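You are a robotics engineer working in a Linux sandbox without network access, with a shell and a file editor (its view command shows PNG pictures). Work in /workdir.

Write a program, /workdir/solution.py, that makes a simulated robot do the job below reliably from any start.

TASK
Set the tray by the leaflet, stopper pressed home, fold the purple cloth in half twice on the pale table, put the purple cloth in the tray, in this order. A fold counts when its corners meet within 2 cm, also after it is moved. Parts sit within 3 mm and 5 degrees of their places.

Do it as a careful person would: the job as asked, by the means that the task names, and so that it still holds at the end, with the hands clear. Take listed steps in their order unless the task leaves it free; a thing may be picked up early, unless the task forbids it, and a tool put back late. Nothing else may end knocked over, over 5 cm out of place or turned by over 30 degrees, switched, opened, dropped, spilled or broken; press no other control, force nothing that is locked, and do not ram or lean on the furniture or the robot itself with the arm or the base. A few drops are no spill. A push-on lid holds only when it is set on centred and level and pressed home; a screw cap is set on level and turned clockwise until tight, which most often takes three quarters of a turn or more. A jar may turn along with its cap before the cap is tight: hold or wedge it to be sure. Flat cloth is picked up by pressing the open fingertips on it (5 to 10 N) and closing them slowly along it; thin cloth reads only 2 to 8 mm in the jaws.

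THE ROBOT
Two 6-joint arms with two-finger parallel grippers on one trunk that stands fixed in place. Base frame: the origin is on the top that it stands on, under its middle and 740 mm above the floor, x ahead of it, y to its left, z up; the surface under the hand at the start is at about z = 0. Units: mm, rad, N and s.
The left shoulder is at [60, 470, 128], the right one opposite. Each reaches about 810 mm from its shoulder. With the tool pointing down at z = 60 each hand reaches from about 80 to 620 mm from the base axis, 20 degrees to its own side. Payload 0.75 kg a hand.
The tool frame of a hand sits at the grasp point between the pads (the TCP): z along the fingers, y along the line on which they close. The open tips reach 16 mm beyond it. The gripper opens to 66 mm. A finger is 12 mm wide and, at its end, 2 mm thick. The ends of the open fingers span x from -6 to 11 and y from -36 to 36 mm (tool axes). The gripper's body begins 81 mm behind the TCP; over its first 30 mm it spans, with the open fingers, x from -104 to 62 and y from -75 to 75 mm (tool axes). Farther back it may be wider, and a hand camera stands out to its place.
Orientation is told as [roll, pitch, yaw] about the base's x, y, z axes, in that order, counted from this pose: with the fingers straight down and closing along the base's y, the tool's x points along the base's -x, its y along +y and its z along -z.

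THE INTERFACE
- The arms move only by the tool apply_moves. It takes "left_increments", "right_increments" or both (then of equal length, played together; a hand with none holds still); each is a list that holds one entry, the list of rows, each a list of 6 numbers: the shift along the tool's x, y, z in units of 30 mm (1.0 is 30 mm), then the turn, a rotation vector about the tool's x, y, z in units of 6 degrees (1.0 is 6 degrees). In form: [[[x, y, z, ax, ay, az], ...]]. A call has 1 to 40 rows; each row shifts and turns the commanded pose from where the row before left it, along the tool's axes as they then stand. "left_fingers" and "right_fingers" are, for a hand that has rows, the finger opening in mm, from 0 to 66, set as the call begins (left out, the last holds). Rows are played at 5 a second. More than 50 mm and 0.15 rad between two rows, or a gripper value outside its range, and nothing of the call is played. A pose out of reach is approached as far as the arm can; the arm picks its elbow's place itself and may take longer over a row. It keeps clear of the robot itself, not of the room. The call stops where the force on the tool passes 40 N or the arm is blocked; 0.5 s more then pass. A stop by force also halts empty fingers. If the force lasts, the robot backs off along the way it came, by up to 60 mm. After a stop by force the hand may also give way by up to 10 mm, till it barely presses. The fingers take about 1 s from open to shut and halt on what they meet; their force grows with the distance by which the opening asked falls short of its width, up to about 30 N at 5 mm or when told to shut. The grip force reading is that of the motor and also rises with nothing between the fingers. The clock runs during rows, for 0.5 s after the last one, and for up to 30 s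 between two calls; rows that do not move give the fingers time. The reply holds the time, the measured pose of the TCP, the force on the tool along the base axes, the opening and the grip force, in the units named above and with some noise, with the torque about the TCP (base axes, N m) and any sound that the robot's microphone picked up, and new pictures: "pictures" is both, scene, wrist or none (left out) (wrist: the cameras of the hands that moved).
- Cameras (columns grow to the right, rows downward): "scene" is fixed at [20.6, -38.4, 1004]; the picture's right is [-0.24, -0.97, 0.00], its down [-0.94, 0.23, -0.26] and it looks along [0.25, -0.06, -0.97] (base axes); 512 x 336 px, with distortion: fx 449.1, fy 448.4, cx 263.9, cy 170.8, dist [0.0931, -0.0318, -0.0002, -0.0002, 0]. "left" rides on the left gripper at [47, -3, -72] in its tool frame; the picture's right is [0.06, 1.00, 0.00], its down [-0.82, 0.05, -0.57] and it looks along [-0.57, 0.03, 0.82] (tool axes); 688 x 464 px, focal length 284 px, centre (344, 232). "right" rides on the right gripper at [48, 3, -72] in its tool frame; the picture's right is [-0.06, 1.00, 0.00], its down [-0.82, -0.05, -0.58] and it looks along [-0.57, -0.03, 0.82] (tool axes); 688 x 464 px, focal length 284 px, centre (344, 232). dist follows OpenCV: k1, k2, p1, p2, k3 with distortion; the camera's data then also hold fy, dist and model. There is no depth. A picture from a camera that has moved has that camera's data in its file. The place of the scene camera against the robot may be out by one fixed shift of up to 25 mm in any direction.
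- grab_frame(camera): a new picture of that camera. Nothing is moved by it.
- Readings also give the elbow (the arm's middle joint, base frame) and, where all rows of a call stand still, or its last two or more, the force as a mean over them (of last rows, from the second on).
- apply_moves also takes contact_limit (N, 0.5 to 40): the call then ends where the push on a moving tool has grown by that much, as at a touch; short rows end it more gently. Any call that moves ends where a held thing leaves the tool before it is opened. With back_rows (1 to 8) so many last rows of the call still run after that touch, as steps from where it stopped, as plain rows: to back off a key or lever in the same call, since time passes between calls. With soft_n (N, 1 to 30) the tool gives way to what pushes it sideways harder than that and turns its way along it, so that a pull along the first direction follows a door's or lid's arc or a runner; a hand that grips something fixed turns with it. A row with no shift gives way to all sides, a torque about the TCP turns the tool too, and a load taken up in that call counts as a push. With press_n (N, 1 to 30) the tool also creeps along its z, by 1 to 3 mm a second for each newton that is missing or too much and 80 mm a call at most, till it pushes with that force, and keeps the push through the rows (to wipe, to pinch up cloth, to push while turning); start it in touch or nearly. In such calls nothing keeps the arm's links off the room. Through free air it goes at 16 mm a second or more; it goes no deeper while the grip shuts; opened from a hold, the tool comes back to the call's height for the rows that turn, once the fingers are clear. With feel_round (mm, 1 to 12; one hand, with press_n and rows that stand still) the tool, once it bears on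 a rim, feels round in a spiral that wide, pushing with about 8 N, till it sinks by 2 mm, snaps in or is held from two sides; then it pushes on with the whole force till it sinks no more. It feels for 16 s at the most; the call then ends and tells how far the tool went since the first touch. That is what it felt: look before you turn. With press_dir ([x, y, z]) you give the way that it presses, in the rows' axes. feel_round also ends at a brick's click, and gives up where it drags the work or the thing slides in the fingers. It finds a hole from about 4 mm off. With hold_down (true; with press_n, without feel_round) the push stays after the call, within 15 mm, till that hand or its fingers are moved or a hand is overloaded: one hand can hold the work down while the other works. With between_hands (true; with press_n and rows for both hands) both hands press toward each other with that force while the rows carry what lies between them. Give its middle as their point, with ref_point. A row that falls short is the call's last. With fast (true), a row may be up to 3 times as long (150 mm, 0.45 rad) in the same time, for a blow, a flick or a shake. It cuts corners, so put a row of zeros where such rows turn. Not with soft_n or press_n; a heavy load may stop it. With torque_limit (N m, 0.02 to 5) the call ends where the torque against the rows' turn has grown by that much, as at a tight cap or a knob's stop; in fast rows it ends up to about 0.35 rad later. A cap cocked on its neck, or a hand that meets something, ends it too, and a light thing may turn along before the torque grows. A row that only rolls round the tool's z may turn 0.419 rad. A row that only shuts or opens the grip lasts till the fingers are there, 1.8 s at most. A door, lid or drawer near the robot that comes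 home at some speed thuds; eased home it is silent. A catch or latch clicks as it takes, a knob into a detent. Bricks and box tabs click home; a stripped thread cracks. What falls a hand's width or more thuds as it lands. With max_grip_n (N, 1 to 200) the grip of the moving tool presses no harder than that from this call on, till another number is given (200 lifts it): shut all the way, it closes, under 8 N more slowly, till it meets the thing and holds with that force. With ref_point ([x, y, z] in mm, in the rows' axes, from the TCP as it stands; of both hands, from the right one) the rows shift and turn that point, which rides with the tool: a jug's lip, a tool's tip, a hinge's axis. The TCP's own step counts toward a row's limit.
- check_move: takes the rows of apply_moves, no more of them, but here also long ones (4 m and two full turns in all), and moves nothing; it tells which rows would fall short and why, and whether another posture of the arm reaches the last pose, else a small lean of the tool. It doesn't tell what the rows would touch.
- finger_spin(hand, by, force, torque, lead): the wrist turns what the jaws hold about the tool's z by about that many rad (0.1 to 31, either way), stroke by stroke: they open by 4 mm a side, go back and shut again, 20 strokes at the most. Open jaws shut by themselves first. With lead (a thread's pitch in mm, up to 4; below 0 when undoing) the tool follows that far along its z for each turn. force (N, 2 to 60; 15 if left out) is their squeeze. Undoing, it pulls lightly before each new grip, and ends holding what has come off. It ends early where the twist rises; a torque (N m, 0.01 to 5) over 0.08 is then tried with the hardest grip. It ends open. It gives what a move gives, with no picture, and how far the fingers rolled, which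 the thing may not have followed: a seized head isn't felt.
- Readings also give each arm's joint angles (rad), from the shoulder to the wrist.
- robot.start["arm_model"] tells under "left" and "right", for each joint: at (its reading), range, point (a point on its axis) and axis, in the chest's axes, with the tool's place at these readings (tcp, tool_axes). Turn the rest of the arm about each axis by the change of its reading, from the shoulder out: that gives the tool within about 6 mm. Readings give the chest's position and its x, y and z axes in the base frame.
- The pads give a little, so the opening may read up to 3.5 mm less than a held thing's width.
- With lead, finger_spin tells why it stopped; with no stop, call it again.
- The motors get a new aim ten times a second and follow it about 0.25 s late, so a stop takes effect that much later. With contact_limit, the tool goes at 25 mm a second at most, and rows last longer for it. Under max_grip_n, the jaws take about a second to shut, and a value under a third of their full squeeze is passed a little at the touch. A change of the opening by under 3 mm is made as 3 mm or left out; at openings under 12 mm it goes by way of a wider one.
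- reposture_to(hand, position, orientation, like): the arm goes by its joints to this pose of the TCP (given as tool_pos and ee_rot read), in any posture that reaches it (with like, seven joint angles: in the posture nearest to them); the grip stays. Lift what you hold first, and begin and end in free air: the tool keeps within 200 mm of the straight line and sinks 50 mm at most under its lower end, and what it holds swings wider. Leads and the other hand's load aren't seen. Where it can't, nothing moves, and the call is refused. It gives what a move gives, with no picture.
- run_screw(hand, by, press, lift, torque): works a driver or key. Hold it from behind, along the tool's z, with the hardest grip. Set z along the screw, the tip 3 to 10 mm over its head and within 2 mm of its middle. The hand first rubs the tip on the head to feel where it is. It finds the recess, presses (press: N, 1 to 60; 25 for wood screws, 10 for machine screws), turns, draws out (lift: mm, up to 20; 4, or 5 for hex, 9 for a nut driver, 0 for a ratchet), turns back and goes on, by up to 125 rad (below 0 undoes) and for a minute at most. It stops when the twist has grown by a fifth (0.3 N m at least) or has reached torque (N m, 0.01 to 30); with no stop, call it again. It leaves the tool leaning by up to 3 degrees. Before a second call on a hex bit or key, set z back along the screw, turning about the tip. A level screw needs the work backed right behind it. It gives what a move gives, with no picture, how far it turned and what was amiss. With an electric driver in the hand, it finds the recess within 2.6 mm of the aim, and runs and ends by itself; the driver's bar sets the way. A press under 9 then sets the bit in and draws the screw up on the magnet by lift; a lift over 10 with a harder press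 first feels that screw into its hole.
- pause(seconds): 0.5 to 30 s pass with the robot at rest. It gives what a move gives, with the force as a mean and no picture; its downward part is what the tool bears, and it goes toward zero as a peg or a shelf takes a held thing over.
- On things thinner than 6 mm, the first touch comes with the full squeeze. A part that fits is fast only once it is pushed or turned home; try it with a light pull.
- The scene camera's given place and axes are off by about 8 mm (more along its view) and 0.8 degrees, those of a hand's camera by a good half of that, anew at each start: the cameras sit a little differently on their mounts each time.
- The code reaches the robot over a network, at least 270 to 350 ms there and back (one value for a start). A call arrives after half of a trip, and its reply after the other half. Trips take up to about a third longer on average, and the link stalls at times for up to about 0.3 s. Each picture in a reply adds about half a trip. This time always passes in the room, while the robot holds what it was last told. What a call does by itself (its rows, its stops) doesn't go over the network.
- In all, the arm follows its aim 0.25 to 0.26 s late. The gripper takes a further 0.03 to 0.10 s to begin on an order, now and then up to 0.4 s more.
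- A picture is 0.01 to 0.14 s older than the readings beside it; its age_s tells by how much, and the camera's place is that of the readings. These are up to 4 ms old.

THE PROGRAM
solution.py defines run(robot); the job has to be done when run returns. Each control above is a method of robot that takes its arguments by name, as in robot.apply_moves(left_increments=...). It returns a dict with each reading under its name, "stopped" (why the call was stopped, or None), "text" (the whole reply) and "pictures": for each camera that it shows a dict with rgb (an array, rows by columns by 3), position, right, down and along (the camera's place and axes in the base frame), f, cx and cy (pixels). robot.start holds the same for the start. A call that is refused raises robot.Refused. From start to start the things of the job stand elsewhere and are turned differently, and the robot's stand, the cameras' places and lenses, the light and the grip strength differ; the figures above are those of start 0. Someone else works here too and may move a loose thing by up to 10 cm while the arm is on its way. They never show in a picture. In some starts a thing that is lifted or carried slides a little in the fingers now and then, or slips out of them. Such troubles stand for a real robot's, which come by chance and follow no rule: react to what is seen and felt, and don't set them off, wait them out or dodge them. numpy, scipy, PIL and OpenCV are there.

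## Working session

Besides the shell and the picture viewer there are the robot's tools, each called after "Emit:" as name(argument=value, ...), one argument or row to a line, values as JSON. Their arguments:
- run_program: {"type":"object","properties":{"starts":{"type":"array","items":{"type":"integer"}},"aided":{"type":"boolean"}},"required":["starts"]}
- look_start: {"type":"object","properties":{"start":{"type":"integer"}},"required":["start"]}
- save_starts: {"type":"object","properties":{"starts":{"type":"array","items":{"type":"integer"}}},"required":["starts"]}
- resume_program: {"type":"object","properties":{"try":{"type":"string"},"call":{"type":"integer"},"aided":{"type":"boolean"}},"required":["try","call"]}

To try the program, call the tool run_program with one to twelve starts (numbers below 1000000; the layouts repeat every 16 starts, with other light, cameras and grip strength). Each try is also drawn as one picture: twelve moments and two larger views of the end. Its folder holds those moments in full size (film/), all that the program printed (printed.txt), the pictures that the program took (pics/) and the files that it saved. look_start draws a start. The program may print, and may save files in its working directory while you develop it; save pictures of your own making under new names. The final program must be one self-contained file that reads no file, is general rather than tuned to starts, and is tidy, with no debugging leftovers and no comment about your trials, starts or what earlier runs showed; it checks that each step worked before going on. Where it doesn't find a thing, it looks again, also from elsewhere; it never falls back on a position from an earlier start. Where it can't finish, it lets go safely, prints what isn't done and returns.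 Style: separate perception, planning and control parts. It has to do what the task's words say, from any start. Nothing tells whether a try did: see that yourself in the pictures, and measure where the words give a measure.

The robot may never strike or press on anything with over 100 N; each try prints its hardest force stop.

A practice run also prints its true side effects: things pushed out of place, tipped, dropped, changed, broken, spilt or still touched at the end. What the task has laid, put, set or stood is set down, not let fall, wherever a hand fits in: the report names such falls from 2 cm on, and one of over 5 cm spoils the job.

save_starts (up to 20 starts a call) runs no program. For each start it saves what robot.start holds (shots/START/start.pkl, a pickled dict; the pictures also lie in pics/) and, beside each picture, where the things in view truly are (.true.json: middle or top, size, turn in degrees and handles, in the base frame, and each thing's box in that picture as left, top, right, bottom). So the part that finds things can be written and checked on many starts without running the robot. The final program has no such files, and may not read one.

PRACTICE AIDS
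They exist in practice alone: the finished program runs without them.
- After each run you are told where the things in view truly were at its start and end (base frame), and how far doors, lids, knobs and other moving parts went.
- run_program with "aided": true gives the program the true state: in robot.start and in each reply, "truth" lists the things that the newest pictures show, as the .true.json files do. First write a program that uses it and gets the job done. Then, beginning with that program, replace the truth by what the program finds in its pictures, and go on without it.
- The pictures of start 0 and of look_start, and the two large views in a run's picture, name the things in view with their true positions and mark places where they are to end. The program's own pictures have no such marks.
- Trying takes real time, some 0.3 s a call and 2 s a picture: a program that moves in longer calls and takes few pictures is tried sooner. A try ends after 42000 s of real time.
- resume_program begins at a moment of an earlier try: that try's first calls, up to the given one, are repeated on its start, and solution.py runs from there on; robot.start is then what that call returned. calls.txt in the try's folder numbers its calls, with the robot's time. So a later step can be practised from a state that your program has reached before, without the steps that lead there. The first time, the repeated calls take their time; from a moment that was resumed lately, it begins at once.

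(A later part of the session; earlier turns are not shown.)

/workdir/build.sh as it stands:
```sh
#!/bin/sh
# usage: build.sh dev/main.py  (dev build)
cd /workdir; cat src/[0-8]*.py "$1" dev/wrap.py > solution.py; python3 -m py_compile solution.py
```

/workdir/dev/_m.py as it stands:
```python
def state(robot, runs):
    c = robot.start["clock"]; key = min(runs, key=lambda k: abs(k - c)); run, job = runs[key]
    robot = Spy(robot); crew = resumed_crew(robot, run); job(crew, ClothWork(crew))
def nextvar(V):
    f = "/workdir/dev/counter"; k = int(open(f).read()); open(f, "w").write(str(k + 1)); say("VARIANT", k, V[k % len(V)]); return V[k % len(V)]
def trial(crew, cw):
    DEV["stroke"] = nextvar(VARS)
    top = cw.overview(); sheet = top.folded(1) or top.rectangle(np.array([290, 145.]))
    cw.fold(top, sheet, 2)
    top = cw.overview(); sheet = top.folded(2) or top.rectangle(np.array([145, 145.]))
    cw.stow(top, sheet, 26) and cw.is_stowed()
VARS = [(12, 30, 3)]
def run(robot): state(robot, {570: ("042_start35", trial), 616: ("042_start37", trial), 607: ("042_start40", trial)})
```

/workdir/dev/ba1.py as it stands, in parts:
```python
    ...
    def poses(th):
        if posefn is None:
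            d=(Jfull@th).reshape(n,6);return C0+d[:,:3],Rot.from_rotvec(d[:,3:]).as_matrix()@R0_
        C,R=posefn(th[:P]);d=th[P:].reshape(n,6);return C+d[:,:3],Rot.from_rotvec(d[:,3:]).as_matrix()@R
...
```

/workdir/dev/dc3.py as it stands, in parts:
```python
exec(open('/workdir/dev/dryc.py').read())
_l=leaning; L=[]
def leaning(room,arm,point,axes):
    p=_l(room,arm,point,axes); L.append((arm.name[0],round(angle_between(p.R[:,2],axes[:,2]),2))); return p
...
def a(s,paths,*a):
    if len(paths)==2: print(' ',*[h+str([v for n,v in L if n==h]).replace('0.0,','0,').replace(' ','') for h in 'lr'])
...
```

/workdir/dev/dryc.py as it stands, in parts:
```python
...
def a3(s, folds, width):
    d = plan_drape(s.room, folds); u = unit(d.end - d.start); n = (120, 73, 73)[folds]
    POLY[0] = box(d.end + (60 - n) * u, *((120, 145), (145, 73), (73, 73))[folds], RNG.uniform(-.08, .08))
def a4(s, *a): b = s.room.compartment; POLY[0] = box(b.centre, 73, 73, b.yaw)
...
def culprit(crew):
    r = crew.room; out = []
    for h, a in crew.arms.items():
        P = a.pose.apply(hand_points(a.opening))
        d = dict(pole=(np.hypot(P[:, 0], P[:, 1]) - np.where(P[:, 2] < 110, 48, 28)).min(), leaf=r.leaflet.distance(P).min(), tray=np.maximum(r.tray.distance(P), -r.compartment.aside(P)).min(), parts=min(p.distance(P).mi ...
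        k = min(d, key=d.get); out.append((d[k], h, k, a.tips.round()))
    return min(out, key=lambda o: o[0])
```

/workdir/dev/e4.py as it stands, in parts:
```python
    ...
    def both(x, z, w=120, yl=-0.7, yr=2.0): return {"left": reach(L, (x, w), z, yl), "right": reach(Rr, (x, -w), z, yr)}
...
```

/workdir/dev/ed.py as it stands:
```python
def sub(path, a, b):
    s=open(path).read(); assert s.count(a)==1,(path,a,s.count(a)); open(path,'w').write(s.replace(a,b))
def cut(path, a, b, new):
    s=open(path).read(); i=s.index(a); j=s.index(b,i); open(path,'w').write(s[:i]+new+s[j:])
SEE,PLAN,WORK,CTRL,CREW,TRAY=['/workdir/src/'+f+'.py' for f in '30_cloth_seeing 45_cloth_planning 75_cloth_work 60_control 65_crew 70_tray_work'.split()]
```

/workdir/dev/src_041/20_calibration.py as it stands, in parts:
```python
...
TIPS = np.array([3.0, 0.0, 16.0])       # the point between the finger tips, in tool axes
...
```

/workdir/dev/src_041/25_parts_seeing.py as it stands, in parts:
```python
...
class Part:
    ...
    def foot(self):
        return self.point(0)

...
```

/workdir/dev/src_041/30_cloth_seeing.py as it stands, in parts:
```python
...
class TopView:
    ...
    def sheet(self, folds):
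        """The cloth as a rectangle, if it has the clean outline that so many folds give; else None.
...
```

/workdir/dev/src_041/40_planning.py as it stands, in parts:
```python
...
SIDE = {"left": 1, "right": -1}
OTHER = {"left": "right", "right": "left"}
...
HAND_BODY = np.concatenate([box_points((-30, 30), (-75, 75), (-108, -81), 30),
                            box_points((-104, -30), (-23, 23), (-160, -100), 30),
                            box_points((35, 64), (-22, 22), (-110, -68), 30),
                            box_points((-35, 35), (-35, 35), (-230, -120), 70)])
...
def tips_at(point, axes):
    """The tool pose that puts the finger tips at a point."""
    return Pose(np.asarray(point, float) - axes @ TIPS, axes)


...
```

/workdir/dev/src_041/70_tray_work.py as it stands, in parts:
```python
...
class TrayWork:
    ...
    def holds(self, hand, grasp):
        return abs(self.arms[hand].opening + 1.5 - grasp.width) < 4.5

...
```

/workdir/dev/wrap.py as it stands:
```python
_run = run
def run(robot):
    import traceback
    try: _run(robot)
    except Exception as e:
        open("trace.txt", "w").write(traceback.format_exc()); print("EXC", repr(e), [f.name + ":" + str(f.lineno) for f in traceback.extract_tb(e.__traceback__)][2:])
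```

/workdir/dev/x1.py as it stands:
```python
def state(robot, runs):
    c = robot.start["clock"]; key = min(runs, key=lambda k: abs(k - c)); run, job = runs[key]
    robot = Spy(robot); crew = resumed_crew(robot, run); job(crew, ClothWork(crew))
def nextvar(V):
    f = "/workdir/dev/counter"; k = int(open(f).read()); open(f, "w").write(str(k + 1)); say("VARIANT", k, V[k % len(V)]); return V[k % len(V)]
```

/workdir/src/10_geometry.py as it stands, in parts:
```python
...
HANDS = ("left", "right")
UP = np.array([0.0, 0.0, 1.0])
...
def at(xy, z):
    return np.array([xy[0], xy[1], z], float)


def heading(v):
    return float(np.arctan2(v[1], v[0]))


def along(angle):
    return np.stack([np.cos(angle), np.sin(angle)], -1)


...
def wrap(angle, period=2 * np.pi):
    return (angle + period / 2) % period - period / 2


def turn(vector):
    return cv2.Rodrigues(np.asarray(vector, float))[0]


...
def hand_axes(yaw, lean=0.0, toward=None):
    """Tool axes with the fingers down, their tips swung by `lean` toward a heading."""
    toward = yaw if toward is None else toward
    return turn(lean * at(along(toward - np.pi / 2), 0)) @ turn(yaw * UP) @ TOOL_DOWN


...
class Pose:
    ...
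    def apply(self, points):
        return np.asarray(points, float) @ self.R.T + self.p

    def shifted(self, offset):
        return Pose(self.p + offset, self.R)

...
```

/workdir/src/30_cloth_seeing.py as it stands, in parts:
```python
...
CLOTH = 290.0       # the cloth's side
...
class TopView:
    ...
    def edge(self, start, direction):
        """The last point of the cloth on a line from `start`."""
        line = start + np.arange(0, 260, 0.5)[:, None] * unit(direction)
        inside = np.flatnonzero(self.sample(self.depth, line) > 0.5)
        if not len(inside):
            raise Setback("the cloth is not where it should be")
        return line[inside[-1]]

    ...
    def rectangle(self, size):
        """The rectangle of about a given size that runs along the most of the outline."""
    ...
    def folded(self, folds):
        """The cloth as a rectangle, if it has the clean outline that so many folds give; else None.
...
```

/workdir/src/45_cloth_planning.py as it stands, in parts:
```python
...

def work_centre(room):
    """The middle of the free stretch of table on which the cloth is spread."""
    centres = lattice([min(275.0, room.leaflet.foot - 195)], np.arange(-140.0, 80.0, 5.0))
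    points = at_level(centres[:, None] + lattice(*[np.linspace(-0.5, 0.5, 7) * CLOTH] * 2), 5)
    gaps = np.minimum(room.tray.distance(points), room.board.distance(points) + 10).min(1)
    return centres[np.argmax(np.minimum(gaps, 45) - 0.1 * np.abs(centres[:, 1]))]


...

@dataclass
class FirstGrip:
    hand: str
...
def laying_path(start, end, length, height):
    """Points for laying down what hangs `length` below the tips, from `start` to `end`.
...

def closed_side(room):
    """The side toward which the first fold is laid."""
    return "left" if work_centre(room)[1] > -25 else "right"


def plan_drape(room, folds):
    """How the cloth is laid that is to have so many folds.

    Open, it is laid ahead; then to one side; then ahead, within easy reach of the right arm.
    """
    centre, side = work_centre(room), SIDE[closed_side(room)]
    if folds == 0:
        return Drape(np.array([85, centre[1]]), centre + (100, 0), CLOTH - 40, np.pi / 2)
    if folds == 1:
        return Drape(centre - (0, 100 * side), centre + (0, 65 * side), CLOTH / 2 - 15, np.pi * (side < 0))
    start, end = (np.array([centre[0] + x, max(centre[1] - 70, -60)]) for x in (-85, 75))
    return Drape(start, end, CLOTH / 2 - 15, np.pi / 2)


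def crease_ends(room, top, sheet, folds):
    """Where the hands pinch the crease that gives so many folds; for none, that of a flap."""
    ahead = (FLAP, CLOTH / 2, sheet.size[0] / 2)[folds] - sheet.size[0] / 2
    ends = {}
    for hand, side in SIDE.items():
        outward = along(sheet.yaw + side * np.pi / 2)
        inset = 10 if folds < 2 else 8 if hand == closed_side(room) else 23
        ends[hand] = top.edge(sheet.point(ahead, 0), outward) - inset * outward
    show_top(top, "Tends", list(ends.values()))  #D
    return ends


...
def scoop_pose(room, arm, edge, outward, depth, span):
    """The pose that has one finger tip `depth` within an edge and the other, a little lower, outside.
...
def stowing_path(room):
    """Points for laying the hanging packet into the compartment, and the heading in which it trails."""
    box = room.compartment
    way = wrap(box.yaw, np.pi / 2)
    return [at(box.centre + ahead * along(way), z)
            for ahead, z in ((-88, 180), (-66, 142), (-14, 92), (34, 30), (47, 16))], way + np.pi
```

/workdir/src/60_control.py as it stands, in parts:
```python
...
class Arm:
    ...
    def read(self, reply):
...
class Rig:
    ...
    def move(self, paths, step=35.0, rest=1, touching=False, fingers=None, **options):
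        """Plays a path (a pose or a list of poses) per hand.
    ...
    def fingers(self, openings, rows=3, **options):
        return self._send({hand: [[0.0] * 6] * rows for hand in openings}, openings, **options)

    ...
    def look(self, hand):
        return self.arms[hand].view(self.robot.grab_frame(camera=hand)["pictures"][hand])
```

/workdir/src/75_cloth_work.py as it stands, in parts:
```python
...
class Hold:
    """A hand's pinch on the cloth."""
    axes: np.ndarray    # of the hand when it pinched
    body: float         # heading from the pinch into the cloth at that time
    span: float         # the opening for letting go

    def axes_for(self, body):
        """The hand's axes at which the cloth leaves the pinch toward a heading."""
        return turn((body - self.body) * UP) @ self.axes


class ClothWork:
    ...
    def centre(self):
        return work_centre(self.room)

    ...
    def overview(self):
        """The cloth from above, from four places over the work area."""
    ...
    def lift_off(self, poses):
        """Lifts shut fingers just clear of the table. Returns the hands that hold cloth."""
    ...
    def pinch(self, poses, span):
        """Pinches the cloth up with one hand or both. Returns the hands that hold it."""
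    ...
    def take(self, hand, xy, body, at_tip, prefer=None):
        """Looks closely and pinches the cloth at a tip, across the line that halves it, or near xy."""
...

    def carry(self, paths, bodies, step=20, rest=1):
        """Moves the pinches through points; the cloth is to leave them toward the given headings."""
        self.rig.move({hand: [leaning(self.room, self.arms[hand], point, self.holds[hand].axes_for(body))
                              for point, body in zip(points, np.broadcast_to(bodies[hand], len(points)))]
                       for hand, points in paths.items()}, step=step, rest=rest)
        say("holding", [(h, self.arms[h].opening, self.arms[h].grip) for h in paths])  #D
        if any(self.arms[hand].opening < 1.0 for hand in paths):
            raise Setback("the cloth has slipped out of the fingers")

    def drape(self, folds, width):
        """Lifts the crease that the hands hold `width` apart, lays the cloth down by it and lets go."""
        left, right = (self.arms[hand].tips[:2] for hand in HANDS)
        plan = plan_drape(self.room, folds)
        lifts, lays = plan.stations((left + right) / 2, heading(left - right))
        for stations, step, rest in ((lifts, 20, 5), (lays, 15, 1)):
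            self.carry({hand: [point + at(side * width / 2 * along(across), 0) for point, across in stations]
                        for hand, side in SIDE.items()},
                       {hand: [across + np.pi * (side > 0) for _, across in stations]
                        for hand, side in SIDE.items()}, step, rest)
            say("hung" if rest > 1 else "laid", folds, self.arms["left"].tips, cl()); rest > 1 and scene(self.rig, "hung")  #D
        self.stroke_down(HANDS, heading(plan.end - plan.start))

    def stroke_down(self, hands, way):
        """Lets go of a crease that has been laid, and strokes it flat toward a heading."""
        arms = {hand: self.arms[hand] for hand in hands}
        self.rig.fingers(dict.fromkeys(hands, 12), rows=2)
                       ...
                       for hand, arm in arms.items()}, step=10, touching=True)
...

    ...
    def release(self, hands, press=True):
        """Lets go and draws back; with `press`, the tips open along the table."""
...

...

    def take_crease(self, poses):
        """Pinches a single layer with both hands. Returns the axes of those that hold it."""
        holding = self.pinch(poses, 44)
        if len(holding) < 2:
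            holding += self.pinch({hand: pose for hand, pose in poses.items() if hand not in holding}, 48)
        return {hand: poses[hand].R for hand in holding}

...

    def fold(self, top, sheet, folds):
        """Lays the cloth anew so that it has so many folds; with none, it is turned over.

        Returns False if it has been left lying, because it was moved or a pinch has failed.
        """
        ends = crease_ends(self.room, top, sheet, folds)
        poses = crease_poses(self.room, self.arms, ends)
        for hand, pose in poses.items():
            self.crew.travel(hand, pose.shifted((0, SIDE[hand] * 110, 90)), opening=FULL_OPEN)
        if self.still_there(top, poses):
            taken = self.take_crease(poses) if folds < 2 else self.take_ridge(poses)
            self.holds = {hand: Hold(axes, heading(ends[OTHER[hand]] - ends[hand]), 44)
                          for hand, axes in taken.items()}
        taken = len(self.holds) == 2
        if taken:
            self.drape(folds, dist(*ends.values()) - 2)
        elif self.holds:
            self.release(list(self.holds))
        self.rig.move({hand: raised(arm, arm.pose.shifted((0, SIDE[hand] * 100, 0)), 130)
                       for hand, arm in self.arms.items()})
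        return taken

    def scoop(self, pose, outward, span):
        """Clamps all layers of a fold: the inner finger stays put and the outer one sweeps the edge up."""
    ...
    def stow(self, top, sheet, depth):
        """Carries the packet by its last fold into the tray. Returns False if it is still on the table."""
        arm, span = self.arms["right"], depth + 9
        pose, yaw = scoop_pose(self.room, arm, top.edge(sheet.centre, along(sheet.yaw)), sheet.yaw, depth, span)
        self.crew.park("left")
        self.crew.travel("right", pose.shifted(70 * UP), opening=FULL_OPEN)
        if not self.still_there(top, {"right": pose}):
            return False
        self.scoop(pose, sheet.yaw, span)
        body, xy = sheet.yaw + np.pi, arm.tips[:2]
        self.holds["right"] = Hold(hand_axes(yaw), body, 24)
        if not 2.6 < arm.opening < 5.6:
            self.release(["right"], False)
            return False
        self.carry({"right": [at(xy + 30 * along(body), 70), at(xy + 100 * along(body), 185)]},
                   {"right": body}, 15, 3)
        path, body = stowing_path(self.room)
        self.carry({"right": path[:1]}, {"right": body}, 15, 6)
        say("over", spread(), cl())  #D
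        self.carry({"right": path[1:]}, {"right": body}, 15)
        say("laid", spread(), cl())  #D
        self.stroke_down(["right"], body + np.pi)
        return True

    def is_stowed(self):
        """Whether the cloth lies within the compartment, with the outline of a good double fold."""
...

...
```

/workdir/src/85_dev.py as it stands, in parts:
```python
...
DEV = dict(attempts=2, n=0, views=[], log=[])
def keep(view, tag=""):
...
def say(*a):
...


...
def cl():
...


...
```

View /workdir/v/a.png

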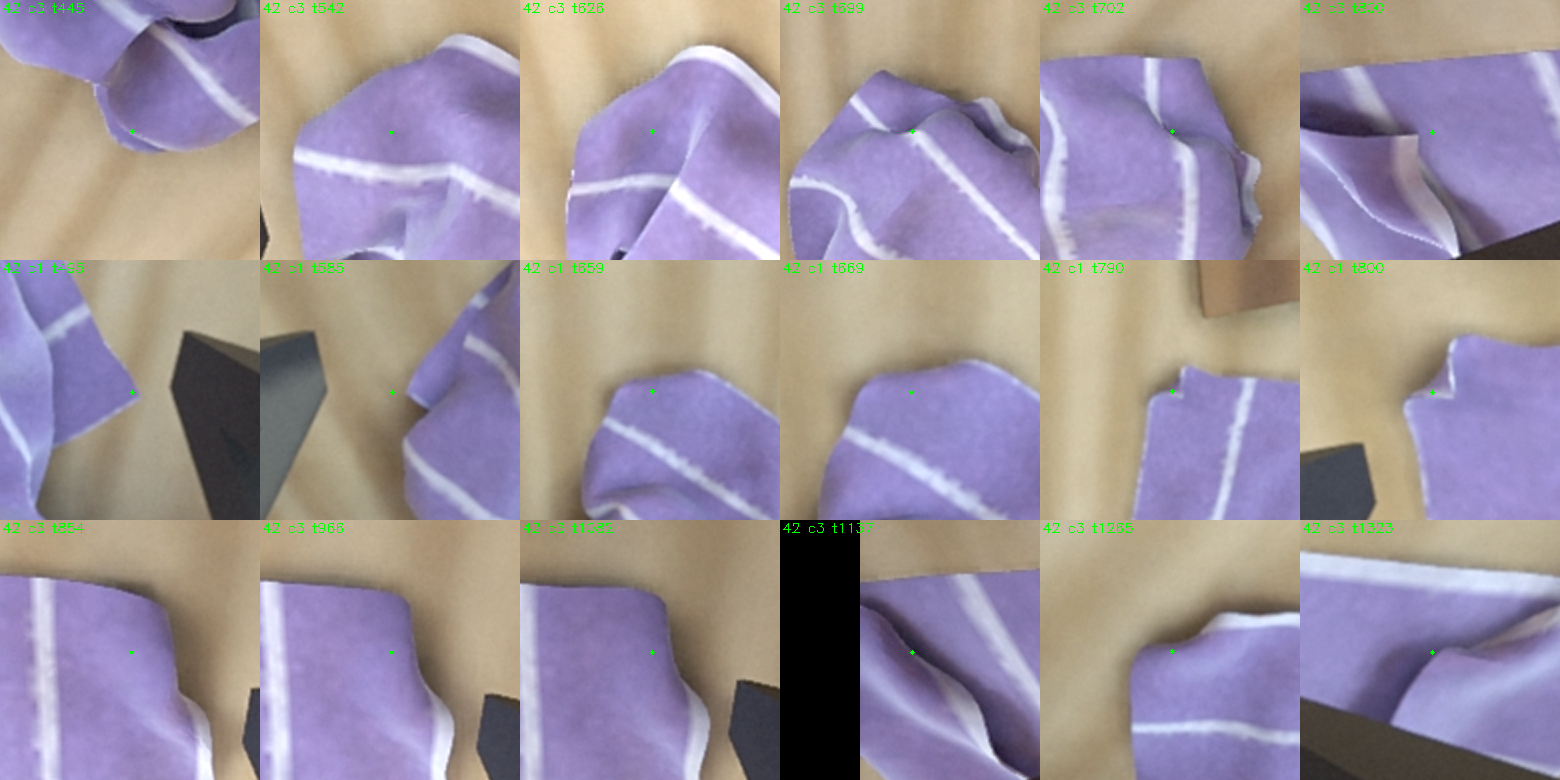

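```bash
cd /workdir
cat > /tmp/e.py <<'E'
exec(open('dev/ed.py').read())
cut(PLAN, '''@dataclass
class Drape:''', "def closed_side", '''def tilting(way, angle):
    """The turn that leans a hand toward the way in which it lays, so that its fingers trail."""
    return turn(angle * at(along(way + np.pi / 2), 0))


@dataclass
class Station:
    """A place on the way of a crease that both hands hold."""
    middle: np.ndarray
    across: float       # heading from the right hand to the left
    tilt: np.ndarray

    def tips(self, side, width, deeper):
        return self.middle + at(side * width / 2 * along(self.across), 0) - deeper * self.tilt @ UP


@dataclass
class Drape:
    """Both hands lift a crease by its ends, and lay what hangs from it down from `start` to `end`."""
    start: np.ndarray
    end: np.ndarray
    length: float       # of what hangs below the finger tips
    across: float
    height: float = 6.0
    tilt: float = 0.0

    @property
    def way(self):
        return heading(self.end - self.start)

    def stations(self, middle, across):
        """The stations on the way up from where the crease lies, and those on the way down."""
        lays = laying_path(self.start, self.end, self.length, self.height + 2)
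        lays.append(at(self.end + 18 * along(self.way), self.height))
        lifts = [at(middle, 70), *np.linspace(at(middle, self.length + 45), lays[0], 7)]
        headings = across + np.linspace(-1 / 6, 1, 8).clip(0) * wrap(self.across - across)
        return ([Station(point, turned, np.eye(3)) for point, turned in zip(lifts, headings)],
                [Station(point, self.across, tilting(self.way, self.tilt * (k > 0)))
                 for k, point in enumerate(lays[1:])])


''')
cut(PLAN, "    start, end = (np.array([centre[0] + x, max(", "def crease_ends", '''    return Drape(centre + (100, 0), centre - (60, 0), CLOTH / 2 - 15, np.pi / 2, 9 + DEEPER * np.cos(TILT), TILT)


''')
sub(PLAN, "then to one side; then ahead, within easy reach of the right arm.", "then to one side; then toward the robot.")
sub(PLAN, "def work_centre(room):", '''TILT = 0.7          # how far the hands lean when they lay four layers, which a sharp bend would shift
DEEPER = 22.0       # by how much the clamp on a ridge reaches deeper than a pinch


def work_centre(room):''')
cut(PLAN, '''    """Points for laying the hanging packet''', "\n\n", '''    """Points and tilts for laying the hanging packet into the compartment, and the way that it trails."""
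    box = room.compartment
    body = wrap(box.yaw, np.pi / 2)
    steps = (88, 180, 0), (68, 142, 0.3), (14, 92, 1), (-38, 34, 1), (-54, 19, 1)
    return ([at(box.centre + ahead * along(body), z) for ahead, z, _ in steps],
            [tilting(body + np.pi, share * TILT) for *_, share in steps], body)''')
sub(WORK, '''    span: float         # the opening for letting go
''', '''    span: float         # the opening for letting go
    deeper: float = 0.0
''')
cut(WORK, "    def carry(self", '        say("holding"', '''    def carry(self, paths, bodies, step=20, rest=1, tilts=None):
        """Moves the pinches through points; the cloth is to leave them toward the given headings."""
        self.rig.move({hand: [leaning(self.room, self.arms[hand], point, tilt @ self.holds[hand].axes_for(body))
                              for point, body, tilt in zip(points, np.broadcast_to(bodies[hand], len(points)),
                                                           tilts or itertools.repeat(np.eye(3)))]
                       for hand, points in paths.items()}, step=step, rest=rest)
''')
cut(WORK, "            self.carry({hand: [point + at(side * width", '            say("hung"', '''            self.carry({hand: [station.tips(side, width, self.holds[hand].deeper) for station in stations]
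                        for hand, side in SIDE.items()},
                       {hand: [station.across + np.pi * (side > 0) for station in stations]
                        for hand, side in SIDE.items()}, step, rest, [station.tilt for station in stations])
''')
sub(WORK, '''        self.stroke_down(HANDS, heading(plan.end - plan.start))
''', '''        if plan.tilt:
            self.release(HANDS, False)
        else:
            self.stroke_down(HANDS, plan.way)
''')
cut(WORK, "    def take_crease(self", "    def fold(self", '''    def take_crease(self, poses, bodies):
        """Pinches a single layer with both hands."""
        holding = self.pinch(poses, 44)
        if len(holding) < 2:
            holding += self.pinch({hand: pose for hand, pose in poses.items() if hand not in holding}, 48)
        self.holds = {hand: Hold(poses[hand].R, bodies[hand], 44) for hand in holding}

    def take_ridge(self, poses, bodies):
        """Takes two layers with both hands.

        Only where the layers are joined does a pinch get both. Lifted there, they rise into a
        ridge, which the other hand clamps at its foot.
        """
        first = closed_side(self.room)
        second, yaw = OTHER[first], poses[first].yaw
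        if not (self.pinch({first: poses[first]}, 50) or self.pinch({first: poses[first]}, 50)):
            return
        lift, lean, z = DEV.get("ridge", (32, 0.4, 5))  #D
        lifted = tips_at(poses[first].apply(TIPS) + lift * UP, hand_axes(yaw, lean, yaw + np.pi))
        self.holds[first] = Hold(lifted.R, bodies[first], 14)
        self.rig.move({first: lifted}, step=10)
        keep(self.rig.look(second), "tent"); say("tent", self.arms[first].opening, cl())  #D
        if z is None:
            got = self.pinch({second: poses[second]}, 66)
        else:
            clamp = {second: poses[second].shifted(z * UP)}
            self.rig.move({second: poses[second].shifted(25 * UP)})
            self.rig.move(clamp, step=10, touching=True)
            self.rig.fingers({second: 0}, rows=2)
            got = self.lift_off(clamp)
        if got:
            self.holds[second] = Hold(poses[second].R, bodies[second], 14, DEEPER)
        keep(self.rig.look(second), "two"); say("two", self.arms[second].opening, cl())  #D

''')
cut(WORK, "            taken = self.take_crease(poses) if", "        taken = len(", '''            take = self.take_crease if folds < 2 else self.take_ridge
            take(poses, {hand: heading(ends[OTHER[hand]] - ends[hand]) for hand in HANDS})
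''')
sub(WORK, '''        arm, span = self.arms["right"], depth + 9
        pose, yaw = scoop_pose(self.room, arm, top.edge(sheet.centre, along(sheet.yaw)), sheet.yaw, depth, span)
''', '''        arm, span, outward = self.arms["right"], depth + 9, sheet.yaw + np.pi
        pose, yaw = scoop_pose(self.room, arm, top.edge(sheet.centre, along(outward)), outward, depth, span)
''')
sub(WORK, '''        self.scoop(pose, sheet.yaw, span)
        body, xy = sheet.yaw + np.pi, arm.tips[:2]
        self.holds["right"] = Hold(hand_axes(yaw), body, 24)
''', '''        self.scoop(pose, outward, span)
        body, xy = sheet.yaw, arm.tips[:2]
        self.holds["right"] = Hold(hand_axes(yaw), body, 14)
''')
sub(WORK, "path, body = stowing_path", "path, tilts, body = stowing_path")
sub(WORK, '''path[1:]}, {"right": body}, 15)''', '''path[1:]}, {"right": body}, 15, tilts=tilts[1:])''')
sub(WORK, '''self.stroke_down(["right"], body + np.pi)''', '''self.release(["right"], False)''')
sub('dev/dryc.py', "d = dict(pole=", "d = dict(table=a.pose.apply(HAND_BODY)[:, 2].min() - 8, pole=")
sub('dev/dryc.py', "d.end + (60 - n) * u", "d.end + ((60, 60, 36)[folds] - n) * u")
E
python3 /tmp/e.py; python3 dev/dc2.py "range(16)" q 2>&1 | cut -c1-190
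cat > dev/x6.py <<'E'
def trial(crew, cw):
    DEV["ridge"] = nextvar(VARS)
    top = cw.overview(); sheet = top.folded(1) or top.rectangle(np.array([290, 145.]))
    cw.fold(top, sheet, 2)
    top = cw.overview(); sheet = top.folded(2) or top.rectangle(np.array([145, 145.]))
    cw.stow(top, sheet, 26) and cw.is_stowed()
VARS = [(32, 0.4, 5), (32, 0.4, None)]
def run(robot): state(robot, {570: ("042_start35", trial), 616: ("042_start37", trial), 607: ("042_start40", trial), 579: ("048_start48", trial), 678: ("048_start53", trial)})
E
echo 0 > dev/counter; cat dev/x1.py dev/x6.py > dev/_m.py; ./build.sh dev/_m.py; cat dev/dc3.py
```

```text
0 EXC Setback('the hands would meet') ['fold_and_stow:2583', 'fold:2517', 'drape:2326', 'carry:2312', 'move:1706', '_keep_apart:1670']
1 EXC Setback('the hands would meet') ['fold_and_stow:2583', 'fold:2517', 'drape:2326', 'carry:2312', 'move:1706', '_keep_apart:1670']
2 EXC Setback('the hands would meet') ['fold_and_stow:2583', 'fold:2517', 'drape:2326', 'carry:2312', 'move:1706', '_keep_apart:1670']
3 EXC Setback('the hands would meet') ['fold_and_stow:2583', 'fold:2517', 'drape:2326', 'carry:2312', 'move:1706', '_keep_apart:1670']
4 EXC Setback('the hands would meet') ['fold_and_stow:2583', 'fold:2517', 'drape:2326', 'carry:2312', 'move:1706', '_keep_apart:1670']
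5 EXC Setback('the hands would meet') ['fold_and_stow:2583', 'fold:2517', 'drape:2326', 'carry:2312', 'move:1706', '_keep_apart:1670']
6 EXC Setback('the hands would meet') ['fold_and_stow:2583', 'fold:2517', 'drape:2326', 'carry:2312', 'move:1706', '_keep_apart:1670']
7 EXC Setback('the hands would meet') ['fold_and_stow:2583', 'fold:2517', 'drape:2326', 'carry:2312', 'move:1706', '_keep_apart:1670']
8 EXC Setback('the hands would meet') ['fold_and_stow:2583', 'fold:2517', 'drape:2326', 'carry:2312', 'move:1706', '_keep_apart:1670']
9 EXC Setback('the hands would meet') ['fold_and_stow:2583', 'fold:2517', 'drape:2326', 'carry:2312', 'move:1706', '_keep_apart:1670']
10 EXC Setback('the hands would meet') ['fold_and_stow:2583', 'fold:2517', 'drape:2326', 'carry:2312', 'move:1706', '_keep_apart:1670']
11 EXC Setback('the hands would meet') ['fold_and_stow:2583', 'fold:2517', 'drape:2326', 'carry:2312', 'move:1706', '_keep_apart:1670']
12 EXC Setback('the hands would meet') ['fold_and_stow:2583', 'fold:2517', 'drape:2326', 'carry:2312', 'move:1706', '_keep_apart:1670']
13 EXC Setback('the hands would meet') ['fold_and_stow:2583', 'fold:2517', 'drape:2326', 'carry:2312', 'move:1706', '_keep_apart:1670']
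14 EXC Setback('the hands would meet') ['fold_and_stow:2583', 'fold:2517', 'drape:2326', 'carry:2312', 'move:1706', '_keep_apart:1670']
15 EXC Setback('the hands would meet') ['fold_and_stow:2583', 'fold:2517', 'drape:2326', 'carry:2312', 'move:1706', '_keep_apart:1670']
exec(open('/workdir/dev/dryc.py').read())
_l=leaning; L=[]
def leaning(room,arm,point,axes):
    p=_l(room,arm,point,axes); L.append((arm.name[0],round(angle_between(p.R[:,2],axes[:,2]),2))); return p
def b(s,*a): L.clear()
def a(s,paths,*a):
    if len(paths)==2: print(' ',*[h+str([v for n,v in L if n==h]).replace('0.0,','0,').replace(' ','') for h in 'lr'])
wrapm("carry",a,b)
def job(cw): return cw.fold_and_stow(cw.wide_view(), lambda: None)
each(job)
```

```bash
cd /workdir && ls && cat build.sh && wc -l src/*
```

```text
__pycache__
build.sh
dev
kin0.py
last.sh
mont.py
pics
runs
shots
solution.py
src
start0
v
#!/bin/sh
# usage: build.sh dev/main.py  (dev build)
cd /workdir; cat src/[0-8]*.py "$1" dev/wrap.py > solution.py; python3 -m py_compile solution.py
   177 src/10_geometry.py
   288 src/20_calibration.py
   368 src/25_parts_seeing.py
   220 src/30_cloth_seeing.py
   253 src/40_planning.py
   215 src/45_cloth_planning.py
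   229 src/60_control.py
   129 src/65_crew.py
   298 src/70_tray_work.py
   429 src/75_cloth_work.py
    74 src/85_dev.py
    14 src/86_common.py
    39 src/90_main.py
  2733 total
```

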